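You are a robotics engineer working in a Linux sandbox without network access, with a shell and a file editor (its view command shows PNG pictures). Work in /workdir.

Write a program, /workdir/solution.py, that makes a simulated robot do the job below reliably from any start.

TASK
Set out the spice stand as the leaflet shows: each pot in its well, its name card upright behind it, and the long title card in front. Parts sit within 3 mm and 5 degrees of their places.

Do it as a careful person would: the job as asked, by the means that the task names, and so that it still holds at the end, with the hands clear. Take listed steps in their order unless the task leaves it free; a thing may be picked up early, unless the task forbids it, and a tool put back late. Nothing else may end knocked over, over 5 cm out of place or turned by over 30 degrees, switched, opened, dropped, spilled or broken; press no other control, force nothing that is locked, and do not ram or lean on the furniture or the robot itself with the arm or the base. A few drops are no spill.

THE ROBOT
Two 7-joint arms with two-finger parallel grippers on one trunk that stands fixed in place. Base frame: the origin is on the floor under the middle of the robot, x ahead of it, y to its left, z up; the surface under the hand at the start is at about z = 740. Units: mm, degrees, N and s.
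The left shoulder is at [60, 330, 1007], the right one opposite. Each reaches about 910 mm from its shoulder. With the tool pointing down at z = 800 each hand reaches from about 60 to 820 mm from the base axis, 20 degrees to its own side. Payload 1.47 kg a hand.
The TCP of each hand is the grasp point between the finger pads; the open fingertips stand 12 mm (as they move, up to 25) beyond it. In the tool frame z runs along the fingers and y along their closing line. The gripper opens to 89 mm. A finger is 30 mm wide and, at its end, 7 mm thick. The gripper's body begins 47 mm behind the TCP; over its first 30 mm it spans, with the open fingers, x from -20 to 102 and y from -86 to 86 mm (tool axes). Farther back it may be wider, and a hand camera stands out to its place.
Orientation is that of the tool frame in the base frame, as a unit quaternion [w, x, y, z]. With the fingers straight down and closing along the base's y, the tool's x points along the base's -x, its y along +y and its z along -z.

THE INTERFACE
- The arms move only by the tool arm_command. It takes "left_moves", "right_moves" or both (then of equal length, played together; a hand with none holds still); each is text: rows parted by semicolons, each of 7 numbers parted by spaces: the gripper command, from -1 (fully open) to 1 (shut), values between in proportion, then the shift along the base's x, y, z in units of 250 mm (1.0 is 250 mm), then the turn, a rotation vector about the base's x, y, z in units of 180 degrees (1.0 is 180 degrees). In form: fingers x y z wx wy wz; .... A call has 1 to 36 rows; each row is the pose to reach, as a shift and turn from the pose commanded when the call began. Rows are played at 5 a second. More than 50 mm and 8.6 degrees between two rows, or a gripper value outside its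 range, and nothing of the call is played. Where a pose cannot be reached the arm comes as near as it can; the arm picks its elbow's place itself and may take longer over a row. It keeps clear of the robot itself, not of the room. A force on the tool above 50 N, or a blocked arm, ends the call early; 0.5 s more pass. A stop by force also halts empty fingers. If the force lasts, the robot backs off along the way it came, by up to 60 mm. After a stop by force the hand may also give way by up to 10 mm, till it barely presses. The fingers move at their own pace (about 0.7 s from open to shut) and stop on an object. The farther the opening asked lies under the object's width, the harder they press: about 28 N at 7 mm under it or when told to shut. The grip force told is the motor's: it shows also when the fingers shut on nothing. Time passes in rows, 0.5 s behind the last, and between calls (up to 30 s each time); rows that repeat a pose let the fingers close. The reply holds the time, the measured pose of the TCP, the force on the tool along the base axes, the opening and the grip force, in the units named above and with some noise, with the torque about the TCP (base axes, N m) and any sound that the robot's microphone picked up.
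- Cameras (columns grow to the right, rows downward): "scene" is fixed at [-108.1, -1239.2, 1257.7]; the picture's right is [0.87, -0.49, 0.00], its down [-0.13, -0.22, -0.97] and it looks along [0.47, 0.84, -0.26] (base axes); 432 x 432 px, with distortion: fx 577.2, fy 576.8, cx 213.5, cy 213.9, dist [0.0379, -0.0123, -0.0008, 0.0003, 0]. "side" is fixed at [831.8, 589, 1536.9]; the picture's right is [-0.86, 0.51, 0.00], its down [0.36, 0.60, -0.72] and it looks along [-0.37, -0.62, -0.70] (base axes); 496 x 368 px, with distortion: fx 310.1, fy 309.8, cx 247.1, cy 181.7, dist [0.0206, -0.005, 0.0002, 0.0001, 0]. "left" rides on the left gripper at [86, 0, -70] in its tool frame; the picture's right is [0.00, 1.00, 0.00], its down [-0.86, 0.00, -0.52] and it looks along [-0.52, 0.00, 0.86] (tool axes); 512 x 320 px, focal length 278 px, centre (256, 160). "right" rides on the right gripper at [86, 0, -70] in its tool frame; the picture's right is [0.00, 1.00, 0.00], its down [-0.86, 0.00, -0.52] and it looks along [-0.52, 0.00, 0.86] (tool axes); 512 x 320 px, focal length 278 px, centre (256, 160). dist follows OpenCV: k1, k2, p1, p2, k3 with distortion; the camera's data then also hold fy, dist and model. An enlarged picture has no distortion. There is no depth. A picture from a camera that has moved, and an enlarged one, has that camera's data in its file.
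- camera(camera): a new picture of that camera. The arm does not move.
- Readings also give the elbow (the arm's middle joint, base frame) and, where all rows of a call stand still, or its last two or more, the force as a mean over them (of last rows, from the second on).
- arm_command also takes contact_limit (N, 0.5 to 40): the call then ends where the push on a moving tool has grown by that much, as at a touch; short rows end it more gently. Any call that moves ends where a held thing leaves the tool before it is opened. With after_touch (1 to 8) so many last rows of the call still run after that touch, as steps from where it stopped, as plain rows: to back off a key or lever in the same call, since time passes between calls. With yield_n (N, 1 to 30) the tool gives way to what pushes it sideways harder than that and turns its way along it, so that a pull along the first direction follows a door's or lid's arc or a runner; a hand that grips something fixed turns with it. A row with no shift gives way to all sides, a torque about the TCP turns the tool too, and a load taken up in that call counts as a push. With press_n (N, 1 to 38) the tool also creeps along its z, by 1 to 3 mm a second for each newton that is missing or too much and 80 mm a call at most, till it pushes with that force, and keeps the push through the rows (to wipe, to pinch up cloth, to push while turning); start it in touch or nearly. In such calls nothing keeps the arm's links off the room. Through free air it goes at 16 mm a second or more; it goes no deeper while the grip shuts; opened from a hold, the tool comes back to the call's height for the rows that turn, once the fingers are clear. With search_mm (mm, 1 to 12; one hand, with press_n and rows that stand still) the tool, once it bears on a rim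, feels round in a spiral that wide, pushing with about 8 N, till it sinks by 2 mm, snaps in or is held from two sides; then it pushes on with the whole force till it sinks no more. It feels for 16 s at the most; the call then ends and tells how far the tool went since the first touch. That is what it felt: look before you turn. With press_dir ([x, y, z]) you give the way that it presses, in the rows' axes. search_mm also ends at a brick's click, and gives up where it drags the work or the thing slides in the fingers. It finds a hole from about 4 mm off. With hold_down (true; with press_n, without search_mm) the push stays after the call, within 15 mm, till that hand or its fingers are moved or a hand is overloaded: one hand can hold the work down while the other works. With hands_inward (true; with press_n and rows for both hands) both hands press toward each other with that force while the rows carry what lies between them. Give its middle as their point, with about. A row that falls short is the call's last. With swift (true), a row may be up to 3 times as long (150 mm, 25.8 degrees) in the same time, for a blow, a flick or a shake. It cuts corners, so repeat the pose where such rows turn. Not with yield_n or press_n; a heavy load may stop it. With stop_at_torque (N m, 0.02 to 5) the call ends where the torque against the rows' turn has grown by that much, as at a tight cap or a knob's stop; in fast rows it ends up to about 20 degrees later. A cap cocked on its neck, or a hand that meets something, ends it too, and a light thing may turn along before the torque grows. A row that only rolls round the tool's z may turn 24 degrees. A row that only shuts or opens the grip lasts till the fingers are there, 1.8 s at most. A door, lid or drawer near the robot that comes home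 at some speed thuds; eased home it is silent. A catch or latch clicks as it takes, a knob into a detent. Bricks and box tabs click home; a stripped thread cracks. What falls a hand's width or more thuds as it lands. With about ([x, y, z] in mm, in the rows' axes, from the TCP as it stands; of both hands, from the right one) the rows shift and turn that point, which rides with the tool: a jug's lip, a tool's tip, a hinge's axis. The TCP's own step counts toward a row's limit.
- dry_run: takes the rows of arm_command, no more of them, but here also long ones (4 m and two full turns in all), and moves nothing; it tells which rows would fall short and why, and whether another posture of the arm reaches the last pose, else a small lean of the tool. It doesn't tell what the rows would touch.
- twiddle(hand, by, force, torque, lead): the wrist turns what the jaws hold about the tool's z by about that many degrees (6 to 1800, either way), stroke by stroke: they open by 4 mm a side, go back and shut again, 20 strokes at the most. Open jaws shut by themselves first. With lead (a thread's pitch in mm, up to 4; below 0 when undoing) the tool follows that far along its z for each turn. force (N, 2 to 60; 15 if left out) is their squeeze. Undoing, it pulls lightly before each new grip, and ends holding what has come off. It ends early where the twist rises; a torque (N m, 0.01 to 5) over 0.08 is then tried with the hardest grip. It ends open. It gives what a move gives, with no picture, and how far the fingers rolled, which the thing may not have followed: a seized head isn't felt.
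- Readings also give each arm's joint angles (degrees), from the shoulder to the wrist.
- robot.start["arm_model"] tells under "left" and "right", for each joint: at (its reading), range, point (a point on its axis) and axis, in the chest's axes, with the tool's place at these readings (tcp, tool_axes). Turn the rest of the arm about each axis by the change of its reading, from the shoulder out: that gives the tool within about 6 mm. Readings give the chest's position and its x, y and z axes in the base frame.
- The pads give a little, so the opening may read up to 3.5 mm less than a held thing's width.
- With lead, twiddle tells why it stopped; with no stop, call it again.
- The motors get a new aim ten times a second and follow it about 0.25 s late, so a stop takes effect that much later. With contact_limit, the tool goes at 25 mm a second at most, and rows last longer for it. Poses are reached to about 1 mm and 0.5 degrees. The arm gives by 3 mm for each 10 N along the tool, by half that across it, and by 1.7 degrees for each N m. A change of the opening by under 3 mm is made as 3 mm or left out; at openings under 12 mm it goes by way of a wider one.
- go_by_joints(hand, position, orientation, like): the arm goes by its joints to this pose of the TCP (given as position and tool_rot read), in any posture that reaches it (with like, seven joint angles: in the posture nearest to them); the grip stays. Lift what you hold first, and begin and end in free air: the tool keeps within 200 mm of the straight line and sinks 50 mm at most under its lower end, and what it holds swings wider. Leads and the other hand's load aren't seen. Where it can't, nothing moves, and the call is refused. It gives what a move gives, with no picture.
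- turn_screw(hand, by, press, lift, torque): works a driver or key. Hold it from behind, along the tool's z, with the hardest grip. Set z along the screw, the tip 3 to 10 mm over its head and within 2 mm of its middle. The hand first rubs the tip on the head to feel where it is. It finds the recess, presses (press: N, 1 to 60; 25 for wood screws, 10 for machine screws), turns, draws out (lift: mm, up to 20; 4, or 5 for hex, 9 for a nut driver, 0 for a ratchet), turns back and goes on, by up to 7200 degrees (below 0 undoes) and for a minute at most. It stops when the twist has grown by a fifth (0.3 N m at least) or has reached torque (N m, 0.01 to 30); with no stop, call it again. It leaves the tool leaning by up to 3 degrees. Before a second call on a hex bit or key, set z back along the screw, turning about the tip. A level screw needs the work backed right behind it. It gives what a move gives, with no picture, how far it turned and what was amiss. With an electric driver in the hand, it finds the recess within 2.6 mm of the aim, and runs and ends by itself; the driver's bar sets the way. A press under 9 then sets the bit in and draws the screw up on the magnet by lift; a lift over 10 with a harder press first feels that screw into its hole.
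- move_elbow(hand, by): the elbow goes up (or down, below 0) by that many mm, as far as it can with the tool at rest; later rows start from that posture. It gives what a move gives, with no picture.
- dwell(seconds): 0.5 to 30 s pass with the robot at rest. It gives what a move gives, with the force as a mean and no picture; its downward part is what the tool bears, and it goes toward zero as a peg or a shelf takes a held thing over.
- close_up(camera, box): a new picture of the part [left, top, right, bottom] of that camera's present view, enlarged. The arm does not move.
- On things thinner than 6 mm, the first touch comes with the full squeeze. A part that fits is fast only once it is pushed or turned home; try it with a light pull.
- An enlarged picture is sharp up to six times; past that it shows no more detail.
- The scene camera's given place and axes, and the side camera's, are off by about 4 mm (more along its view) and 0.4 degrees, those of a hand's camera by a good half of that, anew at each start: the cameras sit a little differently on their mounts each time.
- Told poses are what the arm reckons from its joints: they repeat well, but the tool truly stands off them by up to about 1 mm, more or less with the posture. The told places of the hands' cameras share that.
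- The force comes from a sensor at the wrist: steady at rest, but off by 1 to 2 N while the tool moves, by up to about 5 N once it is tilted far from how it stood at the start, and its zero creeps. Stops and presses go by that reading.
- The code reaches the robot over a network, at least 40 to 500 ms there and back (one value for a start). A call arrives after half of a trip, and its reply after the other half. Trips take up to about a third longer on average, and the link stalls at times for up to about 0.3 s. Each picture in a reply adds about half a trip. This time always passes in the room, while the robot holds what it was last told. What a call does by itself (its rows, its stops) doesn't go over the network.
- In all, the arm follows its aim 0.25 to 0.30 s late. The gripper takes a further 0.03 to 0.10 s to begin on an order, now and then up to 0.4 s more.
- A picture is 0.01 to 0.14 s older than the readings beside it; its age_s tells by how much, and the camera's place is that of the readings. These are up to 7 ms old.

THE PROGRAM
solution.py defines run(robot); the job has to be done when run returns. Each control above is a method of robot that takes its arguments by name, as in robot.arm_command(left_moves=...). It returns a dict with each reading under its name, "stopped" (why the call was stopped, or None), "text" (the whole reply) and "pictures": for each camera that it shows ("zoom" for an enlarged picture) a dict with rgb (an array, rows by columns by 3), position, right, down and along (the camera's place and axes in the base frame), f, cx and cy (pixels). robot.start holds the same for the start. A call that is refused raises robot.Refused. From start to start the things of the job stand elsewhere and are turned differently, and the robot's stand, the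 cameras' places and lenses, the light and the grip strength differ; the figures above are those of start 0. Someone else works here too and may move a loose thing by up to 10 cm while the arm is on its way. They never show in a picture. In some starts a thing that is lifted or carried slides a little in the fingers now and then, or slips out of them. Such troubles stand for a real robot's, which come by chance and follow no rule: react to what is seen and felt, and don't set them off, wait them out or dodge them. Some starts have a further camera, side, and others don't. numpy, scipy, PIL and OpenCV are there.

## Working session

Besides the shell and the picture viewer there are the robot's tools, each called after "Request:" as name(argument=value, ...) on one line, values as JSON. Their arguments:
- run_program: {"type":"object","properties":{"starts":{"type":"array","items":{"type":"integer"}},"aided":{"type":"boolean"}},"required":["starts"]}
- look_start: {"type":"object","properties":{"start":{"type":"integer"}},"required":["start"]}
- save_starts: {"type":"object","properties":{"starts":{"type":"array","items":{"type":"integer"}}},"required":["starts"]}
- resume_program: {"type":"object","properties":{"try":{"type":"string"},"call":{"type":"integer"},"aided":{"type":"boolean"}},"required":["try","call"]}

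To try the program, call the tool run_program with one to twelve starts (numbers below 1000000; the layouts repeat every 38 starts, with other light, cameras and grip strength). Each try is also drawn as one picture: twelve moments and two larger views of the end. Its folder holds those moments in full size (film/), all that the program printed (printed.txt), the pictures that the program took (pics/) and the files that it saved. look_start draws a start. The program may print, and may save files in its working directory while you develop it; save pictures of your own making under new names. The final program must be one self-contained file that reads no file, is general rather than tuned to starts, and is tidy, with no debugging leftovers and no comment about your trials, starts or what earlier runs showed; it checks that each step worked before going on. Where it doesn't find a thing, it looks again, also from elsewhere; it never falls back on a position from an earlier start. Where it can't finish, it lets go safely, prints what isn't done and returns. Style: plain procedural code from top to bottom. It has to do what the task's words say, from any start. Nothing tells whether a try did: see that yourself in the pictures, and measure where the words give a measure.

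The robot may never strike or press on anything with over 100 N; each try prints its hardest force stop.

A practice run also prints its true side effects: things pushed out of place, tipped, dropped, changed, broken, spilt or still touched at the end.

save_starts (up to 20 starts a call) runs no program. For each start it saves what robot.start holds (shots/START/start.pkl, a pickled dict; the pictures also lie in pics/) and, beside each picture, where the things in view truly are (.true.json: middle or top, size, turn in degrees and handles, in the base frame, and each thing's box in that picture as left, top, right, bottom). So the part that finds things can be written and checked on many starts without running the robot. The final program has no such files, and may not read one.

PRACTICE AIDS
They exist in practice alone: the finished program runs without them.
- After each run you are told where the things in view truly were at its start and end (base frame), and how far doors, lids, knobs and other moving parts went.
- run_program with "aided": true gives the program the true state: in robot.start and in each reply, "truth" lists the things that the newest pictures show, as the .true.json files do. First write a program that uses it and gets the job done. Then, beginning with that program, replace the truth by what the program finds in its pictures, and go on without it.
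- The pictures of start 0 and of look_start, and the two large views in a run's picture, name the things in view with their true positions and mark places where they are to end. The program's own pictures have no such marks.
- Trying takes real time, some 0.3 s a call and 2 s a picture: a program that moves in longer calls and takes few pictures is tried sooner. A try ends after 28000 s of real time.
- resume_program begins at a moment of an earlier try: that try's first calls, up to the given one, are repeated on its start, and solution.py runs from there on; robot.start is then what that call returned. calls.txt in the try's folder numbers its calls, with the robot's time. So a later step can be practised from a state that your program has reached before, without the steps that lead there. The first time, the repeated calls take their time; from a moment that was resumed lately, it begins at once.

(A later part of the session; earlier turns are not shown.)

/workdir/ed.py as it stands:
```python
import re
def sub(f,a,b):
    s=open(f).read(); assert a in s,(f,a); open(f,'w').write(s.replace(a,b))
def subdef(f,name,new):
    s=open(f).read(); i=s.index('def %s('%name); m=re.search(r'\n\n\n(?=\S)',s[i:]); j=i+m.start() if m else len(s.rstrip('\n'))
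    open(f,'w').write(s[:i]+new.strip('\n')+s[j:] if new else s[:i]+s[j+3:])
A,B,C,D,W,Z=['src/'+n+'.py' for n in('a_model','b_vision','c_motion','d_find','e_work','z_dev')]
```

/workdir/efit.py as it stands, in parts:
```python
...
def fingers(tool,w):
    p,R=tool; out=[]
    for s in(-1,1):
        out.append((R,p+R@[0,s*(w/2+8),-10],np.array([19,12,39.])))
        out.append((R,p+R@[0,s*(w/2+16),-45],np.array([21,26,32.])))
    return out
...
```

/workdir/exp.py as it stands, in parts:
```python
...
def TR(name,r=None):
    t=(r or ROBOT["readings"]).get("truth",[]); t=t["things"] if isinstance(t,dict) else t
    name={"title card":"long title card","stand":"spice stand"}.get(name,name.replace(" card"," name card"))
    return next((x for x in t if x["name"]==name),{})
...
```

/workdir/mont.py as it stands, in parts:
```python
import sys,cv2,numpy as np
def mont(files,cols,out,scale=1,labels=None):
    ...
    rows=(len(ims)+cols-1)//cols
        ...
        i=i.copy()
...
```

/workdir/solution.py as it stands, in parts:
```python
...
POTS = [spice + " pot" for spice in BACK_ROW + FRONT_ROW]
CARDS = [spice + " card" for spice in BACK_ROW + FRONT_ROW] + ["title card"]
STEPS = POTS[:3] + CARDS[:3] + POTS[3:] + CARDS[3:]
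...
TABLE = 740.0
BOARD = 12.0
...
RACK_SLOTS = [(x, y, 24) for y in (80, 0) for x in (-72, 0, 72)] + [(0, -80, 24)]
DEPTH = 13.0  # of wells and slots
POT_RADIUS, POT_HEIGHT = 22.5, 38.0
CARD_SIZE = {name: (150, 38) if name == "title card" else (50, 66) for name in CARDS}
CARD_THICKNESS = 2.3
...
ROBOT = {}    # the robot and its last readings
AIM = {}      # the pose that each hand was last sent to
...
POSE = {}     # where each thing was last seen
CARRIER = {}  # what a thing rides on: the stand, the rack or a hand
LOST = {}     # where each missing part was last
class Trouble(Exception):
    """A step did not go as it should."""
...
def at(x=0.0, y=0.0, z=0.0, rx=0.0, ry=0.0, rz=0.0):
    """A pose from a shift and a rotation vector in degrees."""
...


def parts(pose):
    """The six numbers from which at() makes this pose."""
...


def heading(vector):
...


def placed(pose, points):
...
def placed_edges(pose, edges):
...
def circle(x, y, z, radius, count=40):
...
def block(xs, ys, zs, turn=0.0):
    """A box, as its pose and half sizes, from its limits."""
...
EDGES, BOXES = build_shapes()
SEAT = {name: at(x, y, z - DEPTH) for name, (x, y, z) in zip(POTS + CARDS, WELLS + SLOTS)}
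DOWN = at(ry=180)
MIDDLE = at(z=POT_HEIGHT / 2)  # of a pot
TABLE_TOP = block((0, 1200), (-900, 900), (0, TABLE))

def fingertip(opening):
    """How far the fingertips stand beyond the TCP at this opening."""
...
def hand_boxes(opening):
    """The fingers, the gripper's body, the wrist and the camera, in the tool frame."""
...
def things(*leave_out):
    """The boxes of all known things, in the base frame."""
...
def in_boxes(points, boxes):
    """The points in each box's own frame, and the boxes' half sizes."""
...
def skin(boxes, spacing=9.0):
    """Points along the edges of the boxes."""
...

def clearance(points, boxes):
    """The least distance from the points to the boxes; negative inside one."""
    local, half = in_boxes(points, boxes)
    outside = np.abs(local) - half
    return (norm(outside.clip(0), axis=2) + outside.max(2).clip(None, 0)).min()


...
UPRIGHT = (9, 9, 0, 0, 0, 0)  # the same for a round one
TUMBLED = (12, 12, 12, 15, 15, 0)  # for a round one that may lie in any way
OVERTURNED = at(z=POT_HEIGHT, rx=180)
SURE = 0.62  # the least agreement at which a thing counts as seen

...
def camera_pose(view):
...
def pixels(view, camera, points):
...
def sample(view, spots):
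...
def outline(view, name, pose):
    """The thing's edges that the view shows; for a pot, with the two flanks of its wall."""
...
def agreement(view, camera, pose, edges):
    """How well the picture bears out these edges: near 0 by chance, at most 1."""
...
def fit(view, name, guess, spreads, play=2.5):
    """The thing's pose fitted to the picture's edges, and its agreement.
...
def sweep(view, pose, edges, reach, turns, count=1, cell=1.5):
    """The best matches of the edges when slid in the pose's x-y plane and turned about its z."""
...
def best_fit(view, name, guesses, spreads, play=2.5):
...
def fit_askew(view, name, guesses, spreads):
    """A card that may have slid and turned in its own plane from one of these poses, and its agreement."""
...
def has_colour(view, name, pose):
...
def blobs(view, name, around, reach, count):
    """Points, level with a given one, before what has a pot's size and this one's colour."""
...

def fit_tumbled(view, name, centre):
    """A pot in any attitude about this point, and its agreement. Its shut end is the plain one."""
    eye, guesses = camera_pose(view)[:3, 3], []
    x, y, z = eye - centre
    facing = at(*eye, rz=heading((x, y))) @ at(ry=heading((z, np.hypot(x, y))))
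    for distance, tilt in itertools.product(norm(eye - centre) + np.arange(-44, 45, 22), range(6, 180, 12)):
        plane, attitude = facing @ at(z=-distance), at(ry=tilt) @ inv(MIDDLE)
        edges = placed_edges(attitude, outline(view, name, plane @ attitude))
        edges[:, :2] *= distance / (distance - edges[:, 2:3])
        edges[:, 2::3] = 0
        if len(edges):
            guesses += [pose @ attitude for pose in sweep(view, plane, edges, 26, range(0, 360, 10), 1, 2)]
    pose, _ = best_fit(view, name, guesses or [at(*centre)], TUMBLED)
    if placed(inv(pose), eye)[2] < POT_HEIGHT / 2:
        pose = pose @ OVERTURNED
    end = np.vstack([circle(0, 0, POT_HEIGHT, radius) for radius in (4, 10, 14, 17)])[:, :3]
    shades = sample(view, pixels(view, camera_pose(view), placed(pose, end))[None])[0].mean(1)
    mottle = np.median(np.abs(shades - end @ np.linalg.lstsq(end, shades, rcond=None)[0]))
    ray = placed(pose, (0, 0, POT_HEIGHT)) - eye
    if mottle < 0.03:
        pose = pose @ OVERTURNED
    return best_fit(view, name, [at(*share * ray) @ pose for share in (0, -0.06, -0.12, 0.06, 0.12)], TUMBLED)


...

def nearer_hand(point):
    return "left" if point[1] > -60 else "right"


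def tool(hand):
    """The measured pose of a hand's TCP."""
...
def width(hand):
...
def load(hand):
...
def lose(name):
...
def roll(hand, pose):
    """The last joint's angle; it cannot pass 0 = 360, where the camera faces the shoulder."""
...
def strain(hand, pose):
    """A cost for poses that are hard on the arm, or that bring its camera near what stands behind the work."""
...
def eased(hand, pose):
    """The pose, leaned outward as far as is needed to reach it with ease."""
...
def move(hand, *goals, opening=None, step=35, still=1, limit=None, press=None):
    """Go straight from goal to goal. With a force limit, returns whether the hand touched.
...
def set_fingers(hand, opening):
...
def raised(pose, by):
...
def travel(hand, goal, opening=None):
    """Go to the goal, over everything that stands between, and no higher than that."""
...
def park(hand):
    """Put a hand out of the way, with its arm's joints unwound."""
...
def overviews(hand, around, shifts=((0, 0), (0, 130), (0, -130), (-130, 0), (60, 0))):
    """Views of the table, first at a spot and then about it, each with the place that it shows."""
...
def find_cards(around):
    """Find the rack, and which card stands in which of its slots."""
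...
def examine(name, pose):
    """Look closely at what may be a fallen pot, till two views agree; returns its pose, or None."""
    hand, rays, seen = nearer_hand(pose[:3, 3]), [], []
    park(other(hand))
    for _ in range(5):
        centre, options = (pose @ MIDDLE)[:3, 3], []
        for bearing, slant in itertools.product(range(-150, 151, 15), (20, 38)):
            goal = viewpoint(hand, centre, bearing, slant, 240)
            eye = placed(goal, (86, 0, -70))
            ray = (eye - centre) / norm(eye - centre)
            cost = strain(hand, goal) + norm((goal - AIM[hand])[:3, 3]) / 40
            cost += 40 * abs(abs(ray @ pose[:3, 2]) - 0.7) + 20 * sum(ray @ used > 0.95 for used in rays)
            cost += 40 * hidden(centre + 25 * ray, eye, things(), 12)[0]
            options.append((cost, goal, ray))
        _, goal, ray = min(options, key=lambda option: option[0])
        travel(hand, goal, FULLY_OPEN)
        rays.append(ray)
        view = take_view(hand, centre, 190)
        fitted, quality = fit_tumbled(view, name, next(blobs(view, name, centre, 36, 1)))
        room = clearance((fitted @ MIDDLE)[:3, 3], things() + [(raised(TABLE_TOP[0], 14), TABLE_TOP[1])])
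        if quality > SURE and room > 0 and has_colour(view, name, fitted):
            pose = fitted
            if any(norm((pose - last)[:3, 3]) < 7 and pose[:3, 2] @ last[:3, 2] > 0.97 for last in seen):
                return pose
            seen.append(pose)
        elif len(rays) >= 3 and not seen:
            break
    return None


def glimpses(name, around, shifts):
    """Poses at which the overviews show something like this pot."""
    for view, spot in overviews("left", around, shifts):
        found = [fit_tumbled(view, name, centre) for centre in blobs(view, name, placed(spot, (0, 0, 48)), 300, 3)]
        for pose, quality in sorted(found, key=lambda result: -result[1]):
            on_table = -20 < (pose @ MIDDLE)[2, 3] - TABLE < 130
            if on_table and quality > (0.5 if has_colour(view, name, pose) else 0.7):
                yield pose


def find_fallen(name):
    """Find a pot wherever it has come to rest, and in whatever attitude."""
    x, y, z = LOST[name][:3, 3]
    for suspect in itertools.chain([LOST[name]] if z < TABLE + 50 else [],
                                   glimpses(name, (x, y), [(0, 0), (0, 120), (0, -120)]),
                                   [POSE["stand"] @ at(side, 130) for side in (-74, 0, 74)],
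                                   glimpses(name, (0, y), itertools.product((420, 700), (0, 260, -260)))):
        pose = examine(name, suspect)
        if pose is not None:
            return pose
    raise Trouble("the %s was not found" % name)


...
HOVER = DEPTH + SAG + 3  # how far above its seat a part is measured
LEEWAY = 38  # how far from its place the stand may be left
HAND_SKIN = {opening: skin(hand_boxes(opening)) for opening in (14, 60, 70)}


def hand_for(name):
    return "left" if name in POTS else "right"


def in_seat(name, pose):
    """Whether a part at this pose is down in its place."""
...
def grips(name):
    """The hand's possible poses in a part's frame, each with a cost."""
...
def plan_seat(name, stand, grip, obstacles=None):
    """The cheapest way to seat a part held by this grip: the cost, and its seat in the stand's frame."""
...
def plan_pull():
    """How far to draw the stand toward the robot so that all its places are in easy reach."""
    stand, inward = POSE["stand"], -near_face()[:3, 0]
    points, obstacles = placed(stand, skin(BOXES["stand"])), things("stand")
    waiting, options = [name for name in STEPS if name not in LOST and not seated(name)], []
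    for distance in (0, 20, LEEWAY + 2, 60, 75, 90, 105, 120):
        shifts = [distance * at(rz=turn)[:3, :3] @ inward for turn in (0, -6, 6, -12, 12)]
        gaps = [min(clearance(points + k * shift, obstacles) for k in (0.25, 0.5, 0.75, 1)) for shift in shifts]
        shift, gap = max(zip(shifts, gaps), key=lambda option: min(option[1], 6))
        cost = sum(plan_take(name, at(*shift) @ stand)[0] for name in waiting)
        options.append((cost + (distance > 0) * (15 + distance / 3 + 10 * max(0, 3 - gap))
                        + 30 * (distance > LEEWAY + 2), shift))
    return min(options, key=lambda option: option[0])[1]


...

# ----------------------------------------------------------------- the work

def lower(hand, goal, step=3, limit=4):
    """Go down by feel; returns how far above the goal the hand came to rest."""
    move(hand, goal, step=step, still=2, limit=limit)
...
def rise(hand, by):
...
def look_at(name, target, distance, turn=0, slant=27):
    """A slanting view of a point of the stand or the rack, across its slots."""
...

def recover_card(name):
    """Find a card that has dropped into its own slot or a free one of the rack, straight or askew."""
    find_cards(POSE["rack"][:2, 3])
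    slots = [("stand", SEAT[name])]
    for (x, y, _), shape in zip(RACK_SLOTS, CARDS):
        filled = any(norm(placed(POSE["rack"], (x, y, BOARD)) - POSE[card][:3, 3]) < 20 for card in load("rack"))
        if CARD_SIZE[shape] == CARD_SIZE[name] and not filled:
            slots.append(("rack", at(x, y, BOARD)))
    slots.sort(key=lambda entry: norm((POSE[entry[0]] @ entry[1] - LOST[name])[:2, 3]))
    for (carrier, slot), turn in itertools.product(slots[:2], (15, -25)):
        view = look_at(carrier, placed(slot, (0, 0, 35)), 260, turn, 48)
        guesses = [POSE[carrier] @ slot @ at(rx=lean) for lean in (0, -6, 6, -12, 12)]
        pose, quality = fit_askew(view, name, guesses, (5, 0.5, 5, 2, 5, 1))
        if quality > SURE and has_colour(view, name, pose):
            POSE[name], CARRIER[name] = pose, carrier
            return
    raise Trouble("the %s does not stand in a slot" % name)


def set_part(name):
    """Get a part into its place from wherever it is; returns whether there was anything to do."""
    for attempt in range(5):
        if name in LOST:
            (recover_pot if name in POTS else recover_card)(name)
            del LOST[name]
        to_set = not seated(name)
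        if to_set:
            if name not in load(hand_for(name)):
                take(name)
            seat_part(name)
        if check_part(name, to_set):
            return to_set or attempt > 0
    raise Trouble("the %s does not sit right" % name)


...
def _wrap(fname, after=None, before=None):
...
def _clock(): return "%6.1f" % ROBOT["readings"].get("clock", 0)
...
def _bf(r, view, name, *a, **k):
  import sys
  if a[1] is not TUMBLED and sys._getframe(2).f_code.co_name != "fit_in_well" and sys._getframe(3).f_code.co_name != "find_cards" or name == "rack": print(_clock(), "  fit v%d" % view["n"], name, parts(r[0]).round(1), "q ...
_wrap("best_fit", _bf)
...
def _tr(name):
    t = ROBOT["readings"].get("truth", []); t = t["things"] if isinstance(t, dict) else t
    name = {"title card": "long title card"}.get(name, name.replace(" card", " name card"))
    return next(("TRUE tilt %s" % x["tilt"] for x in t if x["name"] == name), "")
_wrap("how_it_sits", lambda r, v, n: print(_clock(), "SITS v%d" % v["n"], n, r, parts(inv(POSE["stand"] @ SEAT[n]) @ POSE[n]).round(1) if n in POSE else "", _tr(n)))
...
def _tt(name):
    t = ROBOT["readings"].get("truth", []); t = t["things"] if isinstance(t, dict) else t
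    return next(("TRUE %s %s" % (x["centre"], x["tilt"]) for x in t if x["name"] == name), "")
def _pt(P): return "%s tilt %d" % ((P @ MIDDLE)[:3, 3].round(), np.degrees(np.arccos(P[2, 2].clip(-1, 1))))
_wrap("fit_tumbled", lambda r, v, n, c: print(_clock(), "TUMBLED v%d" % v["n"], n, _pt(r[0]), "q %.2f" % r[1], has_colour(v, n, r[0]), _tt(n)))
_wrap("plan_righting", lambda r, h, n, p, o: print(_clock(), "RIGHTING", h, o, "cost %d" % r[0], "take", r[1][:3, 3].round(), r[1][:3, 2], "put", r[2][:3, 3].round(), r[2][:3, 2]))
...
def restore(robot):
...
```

```bash
cd /workdir && python3 - <<'E'
from ed import *
import re
for f in (B,D,W):
    s=open(f).read(); s=re.sub(r'MIDDLE(?!\[)','MIDDLE[name]',s); open(f,'w').write(s)
sub(A,'''MIDDLE = at(z=POT_HEIGHT / 2)  # of a pot
''','''MIDDLE = {name: at(z=(POT_HEIGHT if name in POTS else CARD_SIZE[name][1]) / 2) for name in STEPS}
''')
sub(Z,'''def _pt(P): return "%s tilt %d" % ((P @ MIDDLE)[:3, 3].round(), np.degrees(np.arccos(P[2, 2].clip(-1, 1))))''',
'''def _pt(P, n): return "%s tilt %d top %d" % ((P @ MIDDLE[n])[:3, 3].round(), np.degrees(np.arccos(P[2, 2].clip(-1, 1))), heading(P[:, 2]))''')
sub(Z,'_pt(r[0])','_pt(r[0], n)')
sub(Z,'''    return next(("TRUE %s %s" % (x["centre"], x["tilt"])''','''    name = {"title card": "long title card"}.get(name, name.replace(" card", " name card"))
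    return next(("TRUE %s %s" % (x["centre"], x["tilt"])''')
sub(Z,'if a[1] is not TUMBLED and','if a[1][0] != 12 and')
sub(B,'''TUMBLED = (12, 12, 12, 15, 15, 0)  # for a round one that may lie in any way
''','''TUMBLED = (12, 12, 12, 15, 15, 0)  # for a round one that may lie in any way
STREWN = (12, 12, 12, 15, 15, 15)  # the same for a card
''')
subdef(B,'fit_tumbled','''
def shades(view, pose, points):
    return sample(view, pixels(view, camera_pose(view), placed(pose, points))[None])[0].mean(1)


def pot_way_up(view, name, pose):
    """A pot's pose with its plain, shut end as the bottom, and its agreement."""
    eye = camera_pose(view)[:3, 3]
    if placed(inv(pose), eye)[2] < POT_HEIGHT / 2:
        pose = pose @ OVERTURNED
    end = np.vstack([circle(0, 0, POT_HEIGHT, radius) for radius in (4, 10, 14, 17)])[:, :3]
    seen, ray = shades(view, pose, end), placed(pose, (0, 0, POT_HEIGHT)) - eye
    if np.median(np.abs(seen - end @ np.linalg.lstsq(end, seen, rcond=None)[0])) < 0.03:
        pose = pose @ OVERTURNED
    return best_fit(view, name, [at(*share * ray) @ pose for share in (0, -0.06, -0.12, 0.06, 0.12)], TUMBLED)


def card_way_up(view, name, pose):
    """A card's pose with its printed end as the top, and its agreement."""
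    length, height = CARD_SIZE[name]
    text = list(itertools.product(np.linspace(-0.3, 0.3, 30) * length, [0], np.linspace(0.62, 0.88, 10) * height))
    ways = pose, pose @ at(z=height, ry=180)
    return fit(view, name, max(ways, key=lambda way: np.abs(np.diff(shades(view, way, text))).mean()), STREWN)


def fit_tumbled(view, name, centre):
    """A part in any attitude about this point, and its agreement."""
    if name in POTS:
        attitudes, turns = [at(ry=tilt) for tilt in range(6, 180, 12)], range(0, 360, 10)
    else:
        attitudes = [at(ry=tilt) @ at(rz=turn) @ at(rx=90) for tilt in (20, 36, 48, 58) for turn in range(0, 180, 30)]
        turns = np.arange(0, 360, 400 / max(CARD_SIZE[name]))
    eye, guesses = camera_pose(view)[:3, 3], []
    x, y, z = eye - centre
    facing = at(*eye, rz=heading((x, y))) @ at(ry=heading((z, np.hypot(x, y))))
    for distance, attitude in itertools.product(norm(eye - centre) + np.arange(-44, 45, 22), attitudes):
        plane, attitude = facing @ at(z=-distance), attitude @ inv(MIDDLE[name])
        edges = placed_edges(attitude, outline(view, name, plane @ attitude))
        edges[:, :2] *= distance / (distance - edges[:, 2:3])
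        edges[:, 2::3] = 0
        if len(edges):
            guesses += [pose @ attitude for pose in sweep(view, plane, edges, 26, turns, 1, 2)]
    pose, _ = best_fit(view, name, guesses or [at(*centre)], TUMBLED if name in POTS else STREWN)
    return (pot_way_up if name in POTS else card_way_up)(view, name, pose)
''')
sub(D,'''"""Look closely at what may be a fallen pot, till''','''"""Look closely at what may be a fallen part, till''')
sub(D,'''    hand, rays, seen = nearer_hand(pose[:3, 3]), [], []
''','''    hand, rays, seen = nearer_hand(pose[:3, 3]), [], []
    axis, least_height = (2, 14) if name in POTS else (1, -4)
''')
sub(D,'abs(abs(ray @ pose[:3, 2]) - 0.7)','abs(abs(ray @ pose[:3, axis]) - 0.7)')
sub(D,'''        room = clearance((fitted @ MIDDLE[name])[:3, 3], things() + [(raised(TABLE_TOP[0], 14), TABLE_TOP[1])])
        if quality > SURE and room > 0 and has_colour(view, name, fitted):
''','''        middle = (fitted @ MIDDLE[name])[:3, 3]
        has_room = middle[2] > TABLE + least_height and clearance(middle, things()) > -4
        if quality > SURE and has_room and has_colour(view, name, fitted):
''')
sub(D,'''    """Poses at which the overviews show something like this pot."""
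    for view, spot in overviews("left", around, shifts):
        found = [fit_tumbled(view, name, centre) for centre in blobs(view, name, placed(spot, (0, 0, 48)), 300, 3)]
''','''    """Poses at which the overviews show something like this part."""
    level = (0, 0, 48 if name in POTS else 25)
    for view, spot in overviews(hand_for(name), around, shifts):
        found = [fit_tumbled(view, name, centre) for centre in blobs(view, name, placed(spot, level), 300, 3)]
''')
sub(D,'"""Find a pot wherever it','"""Find a part wherever it')
subdef(W,'hand_for','')
sub(C,'''def nearer_hand(point):''','''def hand_for(name):
    return "left" if name in POTS else "right"


def nearer_hand(point):''')

sub(W,'''LEEWAY = 38  # how far from its place the stand may be left
''','''LEEWAY = 38  # how far from its place the stand may be left
OPEN_SIDE = -700  # where the table's front edge is clear of the robot's own stand
''')
sub(W,'''

# ----------------------------------------------------------------- the work
''','''

def straddle(x, y, z, bearing, opening):
    """The hand's pose with its fingertips on either side of a point, along this bearing."""
    return at(x, y, z, rz=bearing - 90) @ DOWN @ at(z=-fingertip(opening))


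def stroke_cost(start, end):
    return strain("right", start) + strain("right", end) + abs(roll("right", start) - roll("right", end)) / 10


def straddles(name, obstacles):
    """The openings and poses with which the fingers stand loosely on either side of a lying card."""
    card, (x, y, z) = placed(POSE[name], skin(BOXES[name])), (POSE[name] @ MIDDLE[name])[:3, 3]
    level_side = min(POSE[name][:3, 0], POSE[name][:3, 2], key=lambda side: abs(side[2]))
    for bearing in heading(level_side) + np.arange(0, 360, 90):
        opening = np.ptp(card @ at(rz=bearing)[:3, 0]) + 6
        points = skin(hand_boxes(opening))
        for height in np.arange(TABLE, max(z, TABLE + 1), 3):
            pose = straddle(x, y, height, bearing, opening)
            if opening < 80 and clearance(placed(raised(pose, 2), points), obstacles) > 0:
                yield opening, pose
                break


def plan_slide(name, target):
    """A stroke that turns a lying card and slides it toward the target, or aside of what bars the way.

    Returns the opening, and the hand's poses at the start, after the turn and at the end.
    """
    off_limits, half = block((190, 1200), (-140, 300), (0, 8))  # other people's things lie beyond the rack
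    obstacles, options = things(name) + [(POSE["rack"] @ off_limits, half)], []
    for opening, start in straddles(name, things(name)):
        points = np.vstack([skin(hand_boxes(opening), 15), placed(inv(start) @ POSE[name], skin(BOXES[name]))])
        aimed = (heading(placed(inv(start), target)) + 180) % 180 - 90
        for turn, sense in itertools.product((aimed, 0, -8, 8, -16, 16, -30, 30, -45, 45), (1, -1)):
            turned = start @ at(rz=turn)
            gap = min(clearance(placed(start @ at(z=-3, rz=k * turn), points), obstacles) for k in (0.3, 0.65, 1))
            for length in range(10, 320, 10):
                end = turned @ at(y=sense * length)
                gap = min(gap, clearance(placed(raised(end, 3), points), obstacles))
                if gap < -7 or end[0, 3] < target[0] - 10:
                    break
                ahead = [(x, end[1, 3], TABLE + 4) for x in np.arange(end[0, 3], target[0] - 30, -15)]
                barred = (28 - gaps(ahead, obstacles)).clip(0).sum()
                cost = norm(end[:2, 3] - target[:2]) + 3 * barred + 8 * max(0, 1 - gap) ** 2
                options.append((cost + stroke_cost(start, end), opening, start, turned, end))
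    if not options:
        raise Trouble("there is no room to slide the %s" % name)
    return min(options, key=lambda option: option[0])[1:]


def overhang(name):
    """How far a card is to jut out over the table's edge: enough to grip, too little to tip."""
    return 0.37 * CARD_SIZE[name][1]


def plan_last_slide(name):
    """The stroke that turns a card's top toward the robot and slides it out over the table's edge."""
    (x, y, _), height = (POSE[name] @ MIDDLE[name])[:3, 3], CARD_SIZE[name][1]
    opening, options = height + 6, []
    for flip in (0, 180):
        start = straddle(x, y, TABLE, heading(POSE[name][:, 2]) + flip, opening)
        turned = straddle(x, y, TABLE, 180 + flip, opening)
        end = at(ROBOT["edge"] - overhang(name) + height - opening / 2 - x) @ turned
        options.append((stroke_cost(start, end), opening, start, turned, end))
    return min(options, key=lambda option: option[0])[1:]


def plan_edge_grip(name):
    """The pose of a card that juts out over the table's edge, and the level hand's pose to take it."""
    (x, y, _), options = (POSE[name] @ MIDDLE[name])[:3, 3], []
    lying = at(x, y, TABLE + CARD_THICKNESS / 2, rz=heading(POSE[name][:, 2])) @ at(ry=90) @ inv(MIDDLE[name])
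    for face, (grip, price) in itertools.product((90, -90), grips(name)):
        card = lying @ at(rz=face)
        corners = placed(card @ grip, [(side, 0, fingertip(0)) for side in (-15, 15)])
        pose = at(min(0, ROBOT["edge"] - 2.5 - corners[:, 0].max())) @ card @ grip
        cost = 3 * price + strain("right", pose) + abs(roll("right", pose) - 180)
        options.append((cost + plan_seat(name, POSE["stand"], inv(card) @ pose, things(name))[0], card, pose))
    return min(options, key=lambda option: option[0])[1:]


# ----------------------------------------------------------------- the work
''')
subdef(A,'clearance','''
def gaps(points, boxes):
    """The distance from each point to the nearest box; negative inside one."""
    local, half = in_boxes(points, boxes)
    outside = np.abs(local) - half
    return (norm(outside.clip(0), axis=2) + outside.max(2).clip(None, 0)).min(0)


def clearance(points, boxes):
    return gaps(points, boxes).min()
''')
sub(W,'''        gaps = [min(clearance(points + k * shift''','''        rooms = [min(clearance(points + k * shift''')
sub(W,'max(zip(shifts, gaps)','max(zip(shifts, rooms)')
subdef(W,'recover_card','''
def find_in_slot(name):
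    """Look for a card in its own slot or a free one of the rack, straight or askew; returns whether it is there."""
    find_cards(POSE["rack"][:2, 3])
    slots = [("stand", SEAT[name])]
    for (x, y, _), shape in zip(RACK_SLOTS, CARDS):
        filled = any(norm(placed(POSE["rack"], (x, y, BOARD)) - POSE[card][:3, 3]) < 20 for card in load("rack"))
        if CARD_SIZE[shape] == CARD_SIZE[name] and not filled:
            slots.append(("rack", at(x, y, BOARD)))
    slots.sort(key=lambda entry: norm((POSE[entry[0]] @ entry[1] - LOST[name])[:2, 3]))
    for (carrier, slot), turn in itertools.product(slots[:2], (15, -25)):
        view = look_at(carrier, placed(slot, (0, 0, 35)), 260, turn, 48)
        guesses = [POSE[carrier] @ slot @ at(rx=lean) for lean in (0, -6, 6, -12, 12)]
        pose, quality = fit_askew(view, name, guesses, (5, 0.5, 5, 2, 5, 1))
        depth = placed(inv(guesses[0]) @ pose, skin(BOXES[name]))[:, 2].min()
        if quality > SURE and -4 < depth < DEPTH and has_colour(view, name, pose):
            POSE[name], CARRIER[name] = pose, carrier
            return True
    return False


def feel_table_edge():
    """Find the table's front edge with the side of the fingers."""
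    pose = straddle(130, OPEN_SIDE, TABLE - 10, 90, 14)
    park("left")
    travel("right", raised(pose, 60), 14)
    touched = lower("right", pose, 5) < 3 and move("right", at(250) @ pose, step=2.5, limit=3)
    edge = tool("right")[0, 3] + 15
    move("right", at(-10, 0, 5) @ AIM["right"], step=5, still=0)
    rise("right", 70)
    if not touched:
        raise Trouble("the table's edge was not felt")
    ROBOT["edge"] = edge


def slide_card(name, opening, start, turned, end):
    """Slide a lying card along between the fingers, which bear lightly on the table and do not squeeze it."""
    park("left")
    travel("right", eased("right", raised(start, 50)), opening)
    short = lower("right", raised(start, -5), 4, 3) - 5
    if short < 6:
        move("right", raised(turned, short), raised(end, short), step=12, still=2, press=2)
        POSE[name] = tool("right") @ inv(raised(start, short)) @ POSE[name]
    lose(name)
    rise("right", 70)


def take_off_edge(name):
    """Take a card that juts out over the table's edge by its faces; returns whether the hand has it."""
    POSE[name], pose = plan_edge_grip(name)
    before, above = at(-35) @ pose, at(-35, 0, 130) @ pose
    travel("right", above, 14)
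    if lower("right", before, 5) < 3 and not move("right", pose, step=3, still=2, limit=3):
        set_fingers("right", 0)
    if CARD_THICKNESS / 2 < width("right") < 5:
        CARRIER[name] = "right"
        move("right", raised(pose, 25), above, step=10)
    else:
        set_fingers("right", 14)
        move("right", before, above, step=10)
    park("right")
    return name in CARRIER


def recover_card(name):
    """Find a card that has gone missing. Unless it stands in a slot, slide it to the table's edge and take it."""
    if LOST[name][2, 2] > 0.7 and find_in_slot(name):
        return
    for _ in range(14):
        POSE[name] = find_fallen(name)
        if "edge" not in ROBOT:
            feel_table_edge()
        turning_place = np.array([ROBOT["edge"] + 110, OPEN_SIDE, TABLE])
        jut = ROBOT["edge"] - placed(POSE[name], (0, 0, CARD_SIZE[name][1]))[0]
        if abs(jut - overhang(name)) < 4 and POSE[name][0, 2] < -0.99:
            if take_off_edge(name):
                return
            lose(name)
        elif norm((POSE[name] @ MIDDLE[name])[:3, 3] - turning_place) < 35:
            slide_card(name, *plan_last_slide(name))
        else:
            slide_card(name, *plan_slide(name, turning_place))
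    raise Trouble("the %s could not be picked up" % name)
''')
sub(W,'''            del LOST[name]
''','''            LOST.pop(name, None)
''')
open(Z,'a').write('''
_wrap("plan_slide", lambda r, n, t: print(_clock(), "SLIDE", n, "op %d" % r[0], r[1][:3, 3].round(), "turn %d" % parts(inv(r[1]) @ r[2])[5], "to", r[3][:3, 3].round()))
_wrap("plan_last_slide", lambda r, n: print(_clock(), "LASTSLIDE", n, r[1][:3, 3].round(), "turn %d" % parts(inv(r[1]) @ r[2])[5], "to", r[3][:3, 3].round()))
_wrap("feel_table_edge", lambda r: print(_clock(), "EDGE", ROBOT["edge"]))
_wrap("plan_edge_grip", lambda r, n: print(_clock(), "EDGEGRIP", r[1][:3, 3].round(), r[1][:3, 2], r[1][:3, 0]))
''')
E
cat > x14.py <<'E'
def run(robot):
    restore(robot); ROBOT["home"]=POSE["stand"]; CARRIER.pop("salt card",None); POSE.pop("salt card",None)
    LOST["salt card"]=at(610,-203,851,rz=-95)
    set_part("salt card")
    print("done",TR("salt card"))
E
python3 exp.py 054_start306 20 x14.py dev && python3 -m pyflakes solution.py 2>&1 | head
```

```text
python3.13: No module named pyflakes
```

Request:
resume_program(try="054_start306", call=89, aided=true)

```text
start 306: the program ran to its end; ended at 686 s after 145 calls; force stops 0; side effects: none; picture: runs/058_start306/film.png
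truly, at the start (base frame, mm): spice stand middle [615.0, 116.0, 768.0], turned -89.0 degrees; paprika pot middle [628.0, 319.0, 771.0], turned -78.0 degrees; paprika name card middle [690.0, -209.0, 785.0], turned -95.0 degrees; turmeric pot middle [519.0, 392.0, 771.0], turned -169.0 degrees; turmeric name card middle [702.0, -65.0, 785.0], turned -95.0 degrees; oregano pot middle [706.0, 336.0, 771.0], turned -78.0 degrees; oregano name card middle [622.0, -59.0, 785.0], turned -95.0 degrees; salt pot middle [597.0, 404.0, 771.0], turned 160.0 degrees; salt name card middle [610.0, -202.0, 785.0], turned -95.0 degrees; pepper pot middle [550.0, 302.0, 771.0], turned -78.0 degrees; pepper name card middle [696.0, -137.0, 785.0], turned -95.0 degrees; sumac pot middle [700.0, 416.0, 771.0], turned -77.0 degrees; sumac name card middle [616.0, -131.0, 785.0], turned -95.0 degrees; long title card middle [536.0, -124.0, 771.0], turned -95.0 degrees; grey pot board middle [619.0, 359.0, 746.0], turned -78.0 degrees; grey card board middle [616.0, -131.0, 752.0], turned -95.0 degrees
truly, at the end (base frame, mm): spice stand middle [580.0, 114.0, 768.0], turned -90.0 degrees; paprika pot middle [628.0, 319.0, 771.0], turned -78.0 degrees; paprika name card middle [690.0, -209.0, 785.0], turned -95.0 degrees; turmeric pot middle [519.0, 392.0, 771.0], turned -169.0 degrees; turmeric name card middle [702.0, -65.0, 785.0], turned -95.0 degrees; oregano pot middle [706.0, 336.0, 771.0], turned -78.0 degrees; oregano name card middle [622.0, -59.0, 785.0], turned -95.0 degrees; salt pot middle [622.0, 188.0, 802.0], turned 130.0 degrees; salt name card middle [661.0, 188.0, 816.0], turned 90.0 degrees; pepper pot middle [621.0, 114.0, 802.0], turned -88.0 degrees;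 pepper name card middle [696.0, -137.0, 785.0], turned -95.0 degrees; sumac pot middle [621.0, 40.0, 802.0], turned -117.0 degrees; sumac name card middle [616.0, -129.0, 785.0], turned -95.0 degrees; long title card middle [536.0, -124.0, 771.0], turned -95.0 degrees; spice stand leaflet middle [879.0, 99.0, 873.0], turned -89.0 degrees; grey pot board middle [619.0, 359.0, 746.0], turned -78.0 degrees
done {'name': 'salt name card', 'centre': [661.0, 188.0, 816.0], 'size': [50.0, 2.0, 66.0], 'yaw': 90.0, 'tilt': 0, 'foot_top_z': [783.0, 849.0]}
```

```bash
cd /workdir && grep -E "TUMBLED|SLIDE|EDGE|HELD|SITS|fit v.*card|Trouble" runs/058_start306/log.txt | cut -c1-140; grep -A14 "EDGEGRIP" runs/058_start306/log.txt | cut -c1-130 | tail -14
```

```text
 242.0   fit v2 salt card [ 608.4 -214.4  739.3   -3.5    7.6  -94.6] q 0.71
 250.9   fit v3 salt card [ 610.2 -182.8  742.2   -5.2    4.7  -95. ] q 0.69
 259.2   fit v4 salt card [665.6 212.6 762.7  27.1   8.2 -86.2] q 0.38
 267.1   fit v5 salt card [664.9 197.2 802.6   0.   18.3 -90.6] q 0.34
 271.7 TUMBLED v6 salt card [ 656. -197.  747.] tilt 105 top -82 q 0.88 True TRUE [646.0, -190.0, 760.0] 101
 271.7 TUMBLED v6 salt card [669. -67. 729.] tilt 134 top 174 q 0.89 False TRUE [646.0, -190.0, 760.0] 101
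 271.7 TUMBLED v6 salt card [ 770. -110.  724.] tilt 105 top -73 q 0.96 True TRUE [646.0, -190.0, 760.0] 101
 288.0 TUMBLED v7 salt card [803. -78. 764.] tilt 127 top -161 q 0.54 True TRUE [646.0, -190.0, 760.0] 101
 298.1 TUMBLED v8 salt card [797. -72. 749.] tilt 100 top 83 q 0.61 True TRUE [646.0, -190.0, 760.0] 101
 310.7 TUMBLED v9 salt card [825. -58. 722.] tilt 67 top -102 q 0.77 True TRUE [646.0, -190.0, 760.0] 101
 322.3 TUMBLED v10 salt card [654. -46. 728.] tilt 90 top 175 q 0.00 False TRUE [646.0, -190.0, 760.0] 101
 331.5 TUMBLED v11 salt card [ 656. -110.  743.] tilt 104 top 175 q 0.00 True TRUE [646.0, -190.0, 760.0] 101
 341.9 TUMBLED v12 salt card [664. -51. 736.] tilt 115 top 175 q 0.88 True TRUE [646.0, -190.0, 760.0] 101
 353.3 TUMBLED v13 salt card [657. -66. 748.] tilt 118 top 175 q 0.63 True TRUE [646.0, -190.0, 760.0] 101
 358.7 TUMBLED v14 salt card [652. -25. 723.] tilt 40 top 92 q 0.84 True TRUE [646.0, -190.0, 760.0] 101
 364.8 TUMBLED v15 salt card [ 640. -188.  741.] tilt 119 top -107 q 0.86 True TRUE [646.0, -190.0, 760.0] 101
 375.6 TUMBLED v16 salt card [ 645. -190.  761.] tilt 101 top -13 q 0.98 True TRUE [646.0, -190.0, 760.0] 101
 380.7 TUMBLED v17 salt card [ 645. -183.  770.] tilt 99 top -12 q 0.81 True TRUE [646.0, -190.0, 760.0] 101
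 387.2 TUMBLED v18 salt card [ 646. -190.  760.] tilt 101 top -13 q 0.99 True TRUE [646.0, -190.0, 760.0] 101
 415.3 EDGE 196.3
 415.3 SLIDE salt card op 56 [ 646. -190.  774.] turn 0 to [ 625. -278.  774.]
 449.1 TUMBLED v19 salt card [ 639. -270.  741.] tilt 90 top -4 q 0.98 True TRUE [640.0, -270.0, 741.0] 90
 454.9 TUMBLED v20 salt card [ 639. -269.  742.] tilt 90 top -4 q 0.86 True TRUE [640.0, -270.0, 741.0] 90
 454.9 SLIDE salt card op 72 [ 639. -269.  758.] turn 0 to [ 410. -251.  758.]
 481.5 TUMBLED v21 salt card [ 411. -254.  741.] tilt 90 top -4 q 0.97 True TRUE [412.0, -253.0, 741.0] 90
 487.2 TUMBLED v22 salt card [ 412. -254.  741.] tilt 90 top -4 q 0.97 True TRUE [412.0, -253.0, 741.0] 90
 487.2 SLIDE salt card op 56 [ 412. -254.  762.] turn 7 to [ 344. -556.  762.]
 517.7 TUMBLED v23 salt card [ 337. -552.  741.] tilt 90 top -12 q 0.97 True TRUE [338.0, -553.0, 741.0] 90
 523.3 TUMBLED v24 salt card [ 337. -553.  741.] tilt 89 top -12 q 0.97 True TRUE [338.0, -553.0, 741.0] 90
 523.3 SLIDE salt card op 56 [ 337. -553.  762.] turn 0 to [ 306. -700.  762.]
 548.7 TUMBLED v25 salt card [ 304. -697.  741.] tilt 89 top -12 q 0.98 True TRUE [305.0, -697.0, 741.0] 90
 554.3 TUMBLED v26 salt card [ 304. -697.  741.] tilt 90 top -12 q 0.97 True TRUE [305.0, -697.0, 741.0] 90
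 554.3 LASTSLIDE salt card [ 304. -697.  758.] turn 167 to [ 202. -697.  758.]
 582.7 TUMBLED v27 salt card [ 203. -692.  738.] tilt 92 top 179 q 0.84 True TRUE [204.0, -694.0, 741.0] 90
 589.2 TUMBLED v28 salt card [ 202. -694.  739.] tilt 92 top -179 q 0.82 True TRUE [204.0, -694.0, 741.0] 90
 589.2 EDGEGRIP [ 166. -703.  741.] [0.76 0.66 0.  ] [ 0.66 -0.76 -0.  ]
 645.6   fit v30 salt card [661.1 188.1 810.1  -0.3  -0.5 -90.4] q 0.54
 645.6 HELD salt card [-1.8   0.   -7.77 -0.   -0.46  0.  ]
 650.9   fit v32 salt card [661.1 188.  825.8  -1.5  -1.3 -90.3] q 0.61
 650.9 HELD salt card [ 0.76 -0.    7.21 -0.   -1.59 -0.  ]
 655.0   fit v34 salt card [660.5 188.9 810.5   0.    0.3 -90.8] q 0.50
 655.0 HELD salt card [-0.61  0.   -8.42 -0.    0.53  0.  ]
 660.4   fit v36 salt card [660.8 189.5 827.1   1.1   1.2 -90.8] q 0.60
 660.4 HELD salt card [-0.36  0.    8.15  0.    1.19  0.  ]
 664.6   fit v38 salt card [661.3 190.2 809.9  -0.    0.1 -90.8] q 0.53
 664.6 HELD salt card [-1.05 -0.   -8.82 -0.   -0.02 -0.  ]
 670.0   fit v40 salt card [660.9 188.7 823.6   1.2   1.3 -90.3] q 0.53
 670.0 HELD salt card [-0.09  0.    4.04 -0.    1.56  0.  ]
 685.5   fit v41 salt card [661.  188.4 783.   -0.3   0.4 -90.3] q 0.91
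 685.5 SITS v41 salt card right [ 0.3  0.5 -0.  -0.4  0.1  0.2] TRUE tilt 0
 598.6   mv r [ 131. -703.  871.] e [ 0.6  0.1 -0.1] 0.2 sl 129 roll 202 w 14.4 F [ 1. -1.  0.] j [  39  -61 -134]  
 605.1   mv r [ 130. -703.  741.] e [ 0.1  0.5 -0.2] 0.2 sl 89 roll 219 w 14.4 F [ 1. -1.  0.] j [  46  -78 -142]  
 605.1   lower short -0.5
 608.8   mv r [ 165. -702.  740.] e [-0.4  0.9 -0.1] 0.2 sl 98 roll 217 w 14.4 F [ 1. -1.  0.] j [  47  -78 -140]  
 610.5   mv r [ 166. -702.  742.] e [0. 0. 0.] 0.0 sl 99 roll 217 w 2.4 F [ 0. -1.  2.] j [  47  -78 -140]  
 614.8   mv r [ 130. -702.  871.] e [-0.2  0.5 -0.1] 0.3 sl 130 roll 202 w 2.4 F [ 2. -1. -0.] j [  38  -62 -133]  
 616.6   mv r [ 130. -702.  954.] e [-0.5  0.7  0.2] 0.3 sl 142 roll 189 w 2.4 F [ 1. -0. -0.] j [  35  -52 -129]  
 626.1   mv r [ 560. -480. 1020.] e [0.2 0.1 0.4] 0.2 sl 132 roll 301 w 2.4 F [ 0. -0. -0.] j [ 22  12 -43]  
 626.1   park right [ 560. -480. 1020.] [  22.   12.  -43.   98.    8.   74. -128.] 
 635.9   mv l [542. 272. 984.] e [-0.1  0.4 -0. ] 0.2 sl 315 roll 325 w 88.3 F [ 0.  0. -1.] j [-14 -14  16]  
 643.1   mv r [662. 180. 893.] e [-0.7  0.6 -0.1] 0.2 sl 23 roll 61 w 2.4 F [-0.  0. -0.] j [ 45  61 -28]  
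 645.6   mv r [662. 179. 888.] e [ 1.1 -0.3  0.5] 0.2 sl 23 roll 62 w 2.4 F [-0. -1. -1.] j [ 45  62 -28]  
 645.6   fit v29 stand [579.5 115.7 740.   -0.   -0.  -90.5] q 0.81
 645.6   fit v30 stand [579.1 115.  740.1  -0.1   0.1 -90.4] q 0.95
```

View /workdir/runs/058_start306/film.png

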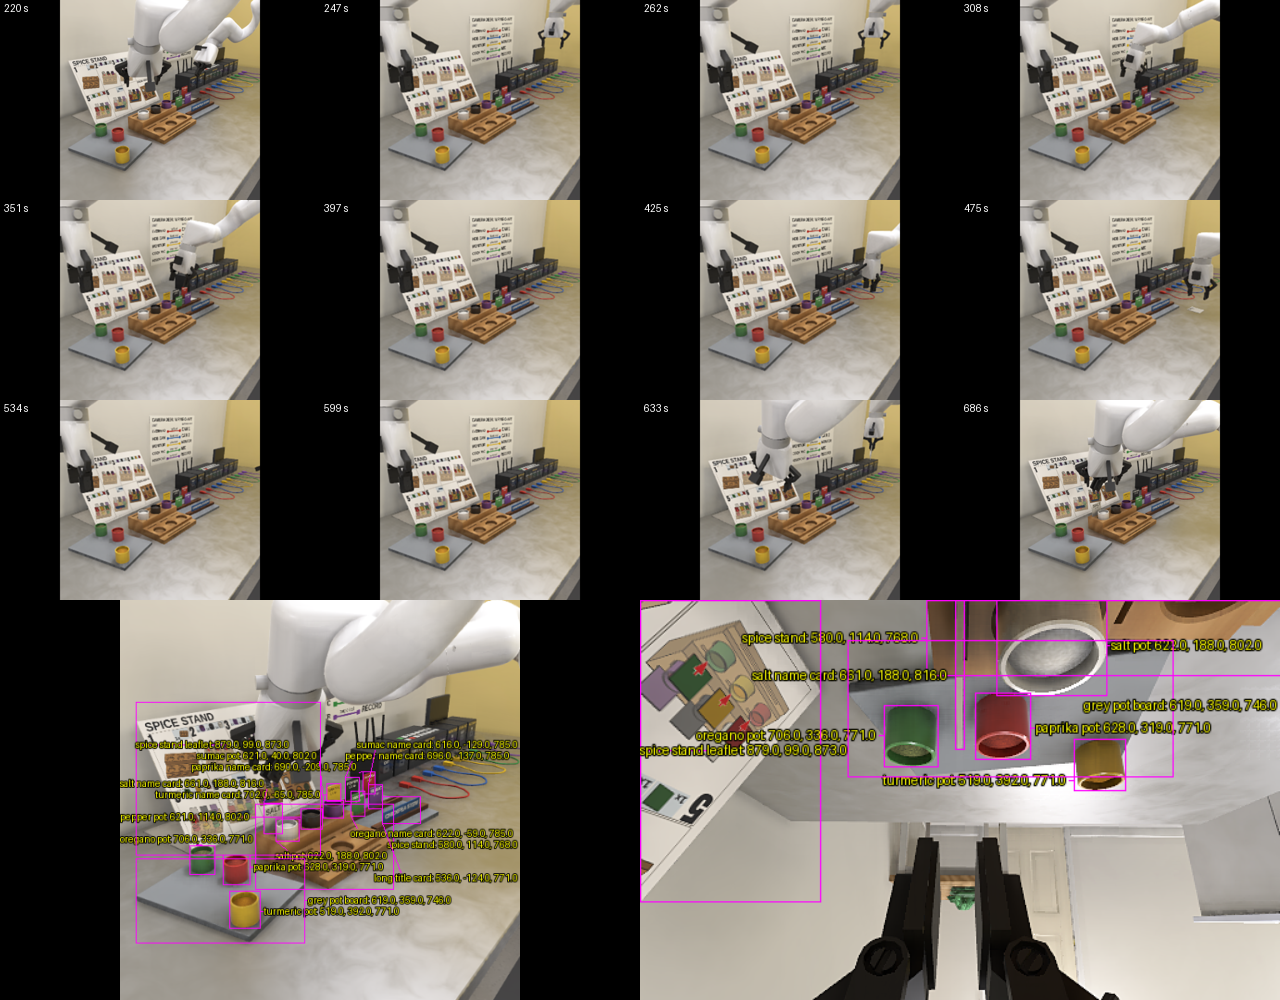

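```bash
cd /workdir && python3 dv.py 058_start306 1.0 6 16 27 30 32 34 raw; cat dv.py | head -30
```

```text
import pickle,glob,time,sys
for f in sorted(glob.glob('/workdir/src/[a-e]_*.py')): exec(open(f).read())
from mont import mont
np.set_printoptions(precision=2,suppress=True,linewidth=170)
def lv(run,n):
    d=pickle.load(open('/workdir/runs/%s/v%03d.pkl'%(run,n),'rb')); p=d['picture']; p['rgb']=cv2.imdecode(p['png'],1)[:,:,::-1]
    for D,k in((POSE,'POSE'),(MOUNT,'MOUNT'),(CARRIER,'CARRIER')): D.clear(); D.update(d[k])
    v=make_view(p,d['hand'],d['hands']); v['rgb']=p['rgb']; v['tools']=d['tools']; return v
def draw(v,names=(),sc=2,r=12):
    im=cv2.resize(np.ascontiguousarray(v['rgb'][:,:,::-1]),None,fx=sc,fy=sc,interpolation=cv2.INTER_CUBIC)
    for n in names:
        n,T=(n,POSE[n]) if isinstance(n,str) else n
        e=EDGES[n][in_sight(v,n,T,EDGES[n][:,:3])]
        for x,y in pixels(v,camera_pose(v),placed(T,e[:,:3])): cv2.circle(im,(int((x*sc-0.5)*16),int((y*sc-0.5)*16)),r,(0,255,0) if n in('stand','rack') else (255,0,255),-1,cv2.LINE_AA,4)
    return im
if __name__=='__main__':
    run=sys.argv[1]; sc=float(sys.argv[2]); ims=[]; ns=[int(a) for a in sys.argv[3:] if a.isdigit()]
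    for n in ns:
        v=lv(run,n); ims.append(draw(v,[] if 'raw' in sys.argv else list(POSE),sc))
    mont(ims,max(1,int(1600/512/sc)),'/workdir/v/a.png',1,ns)
```

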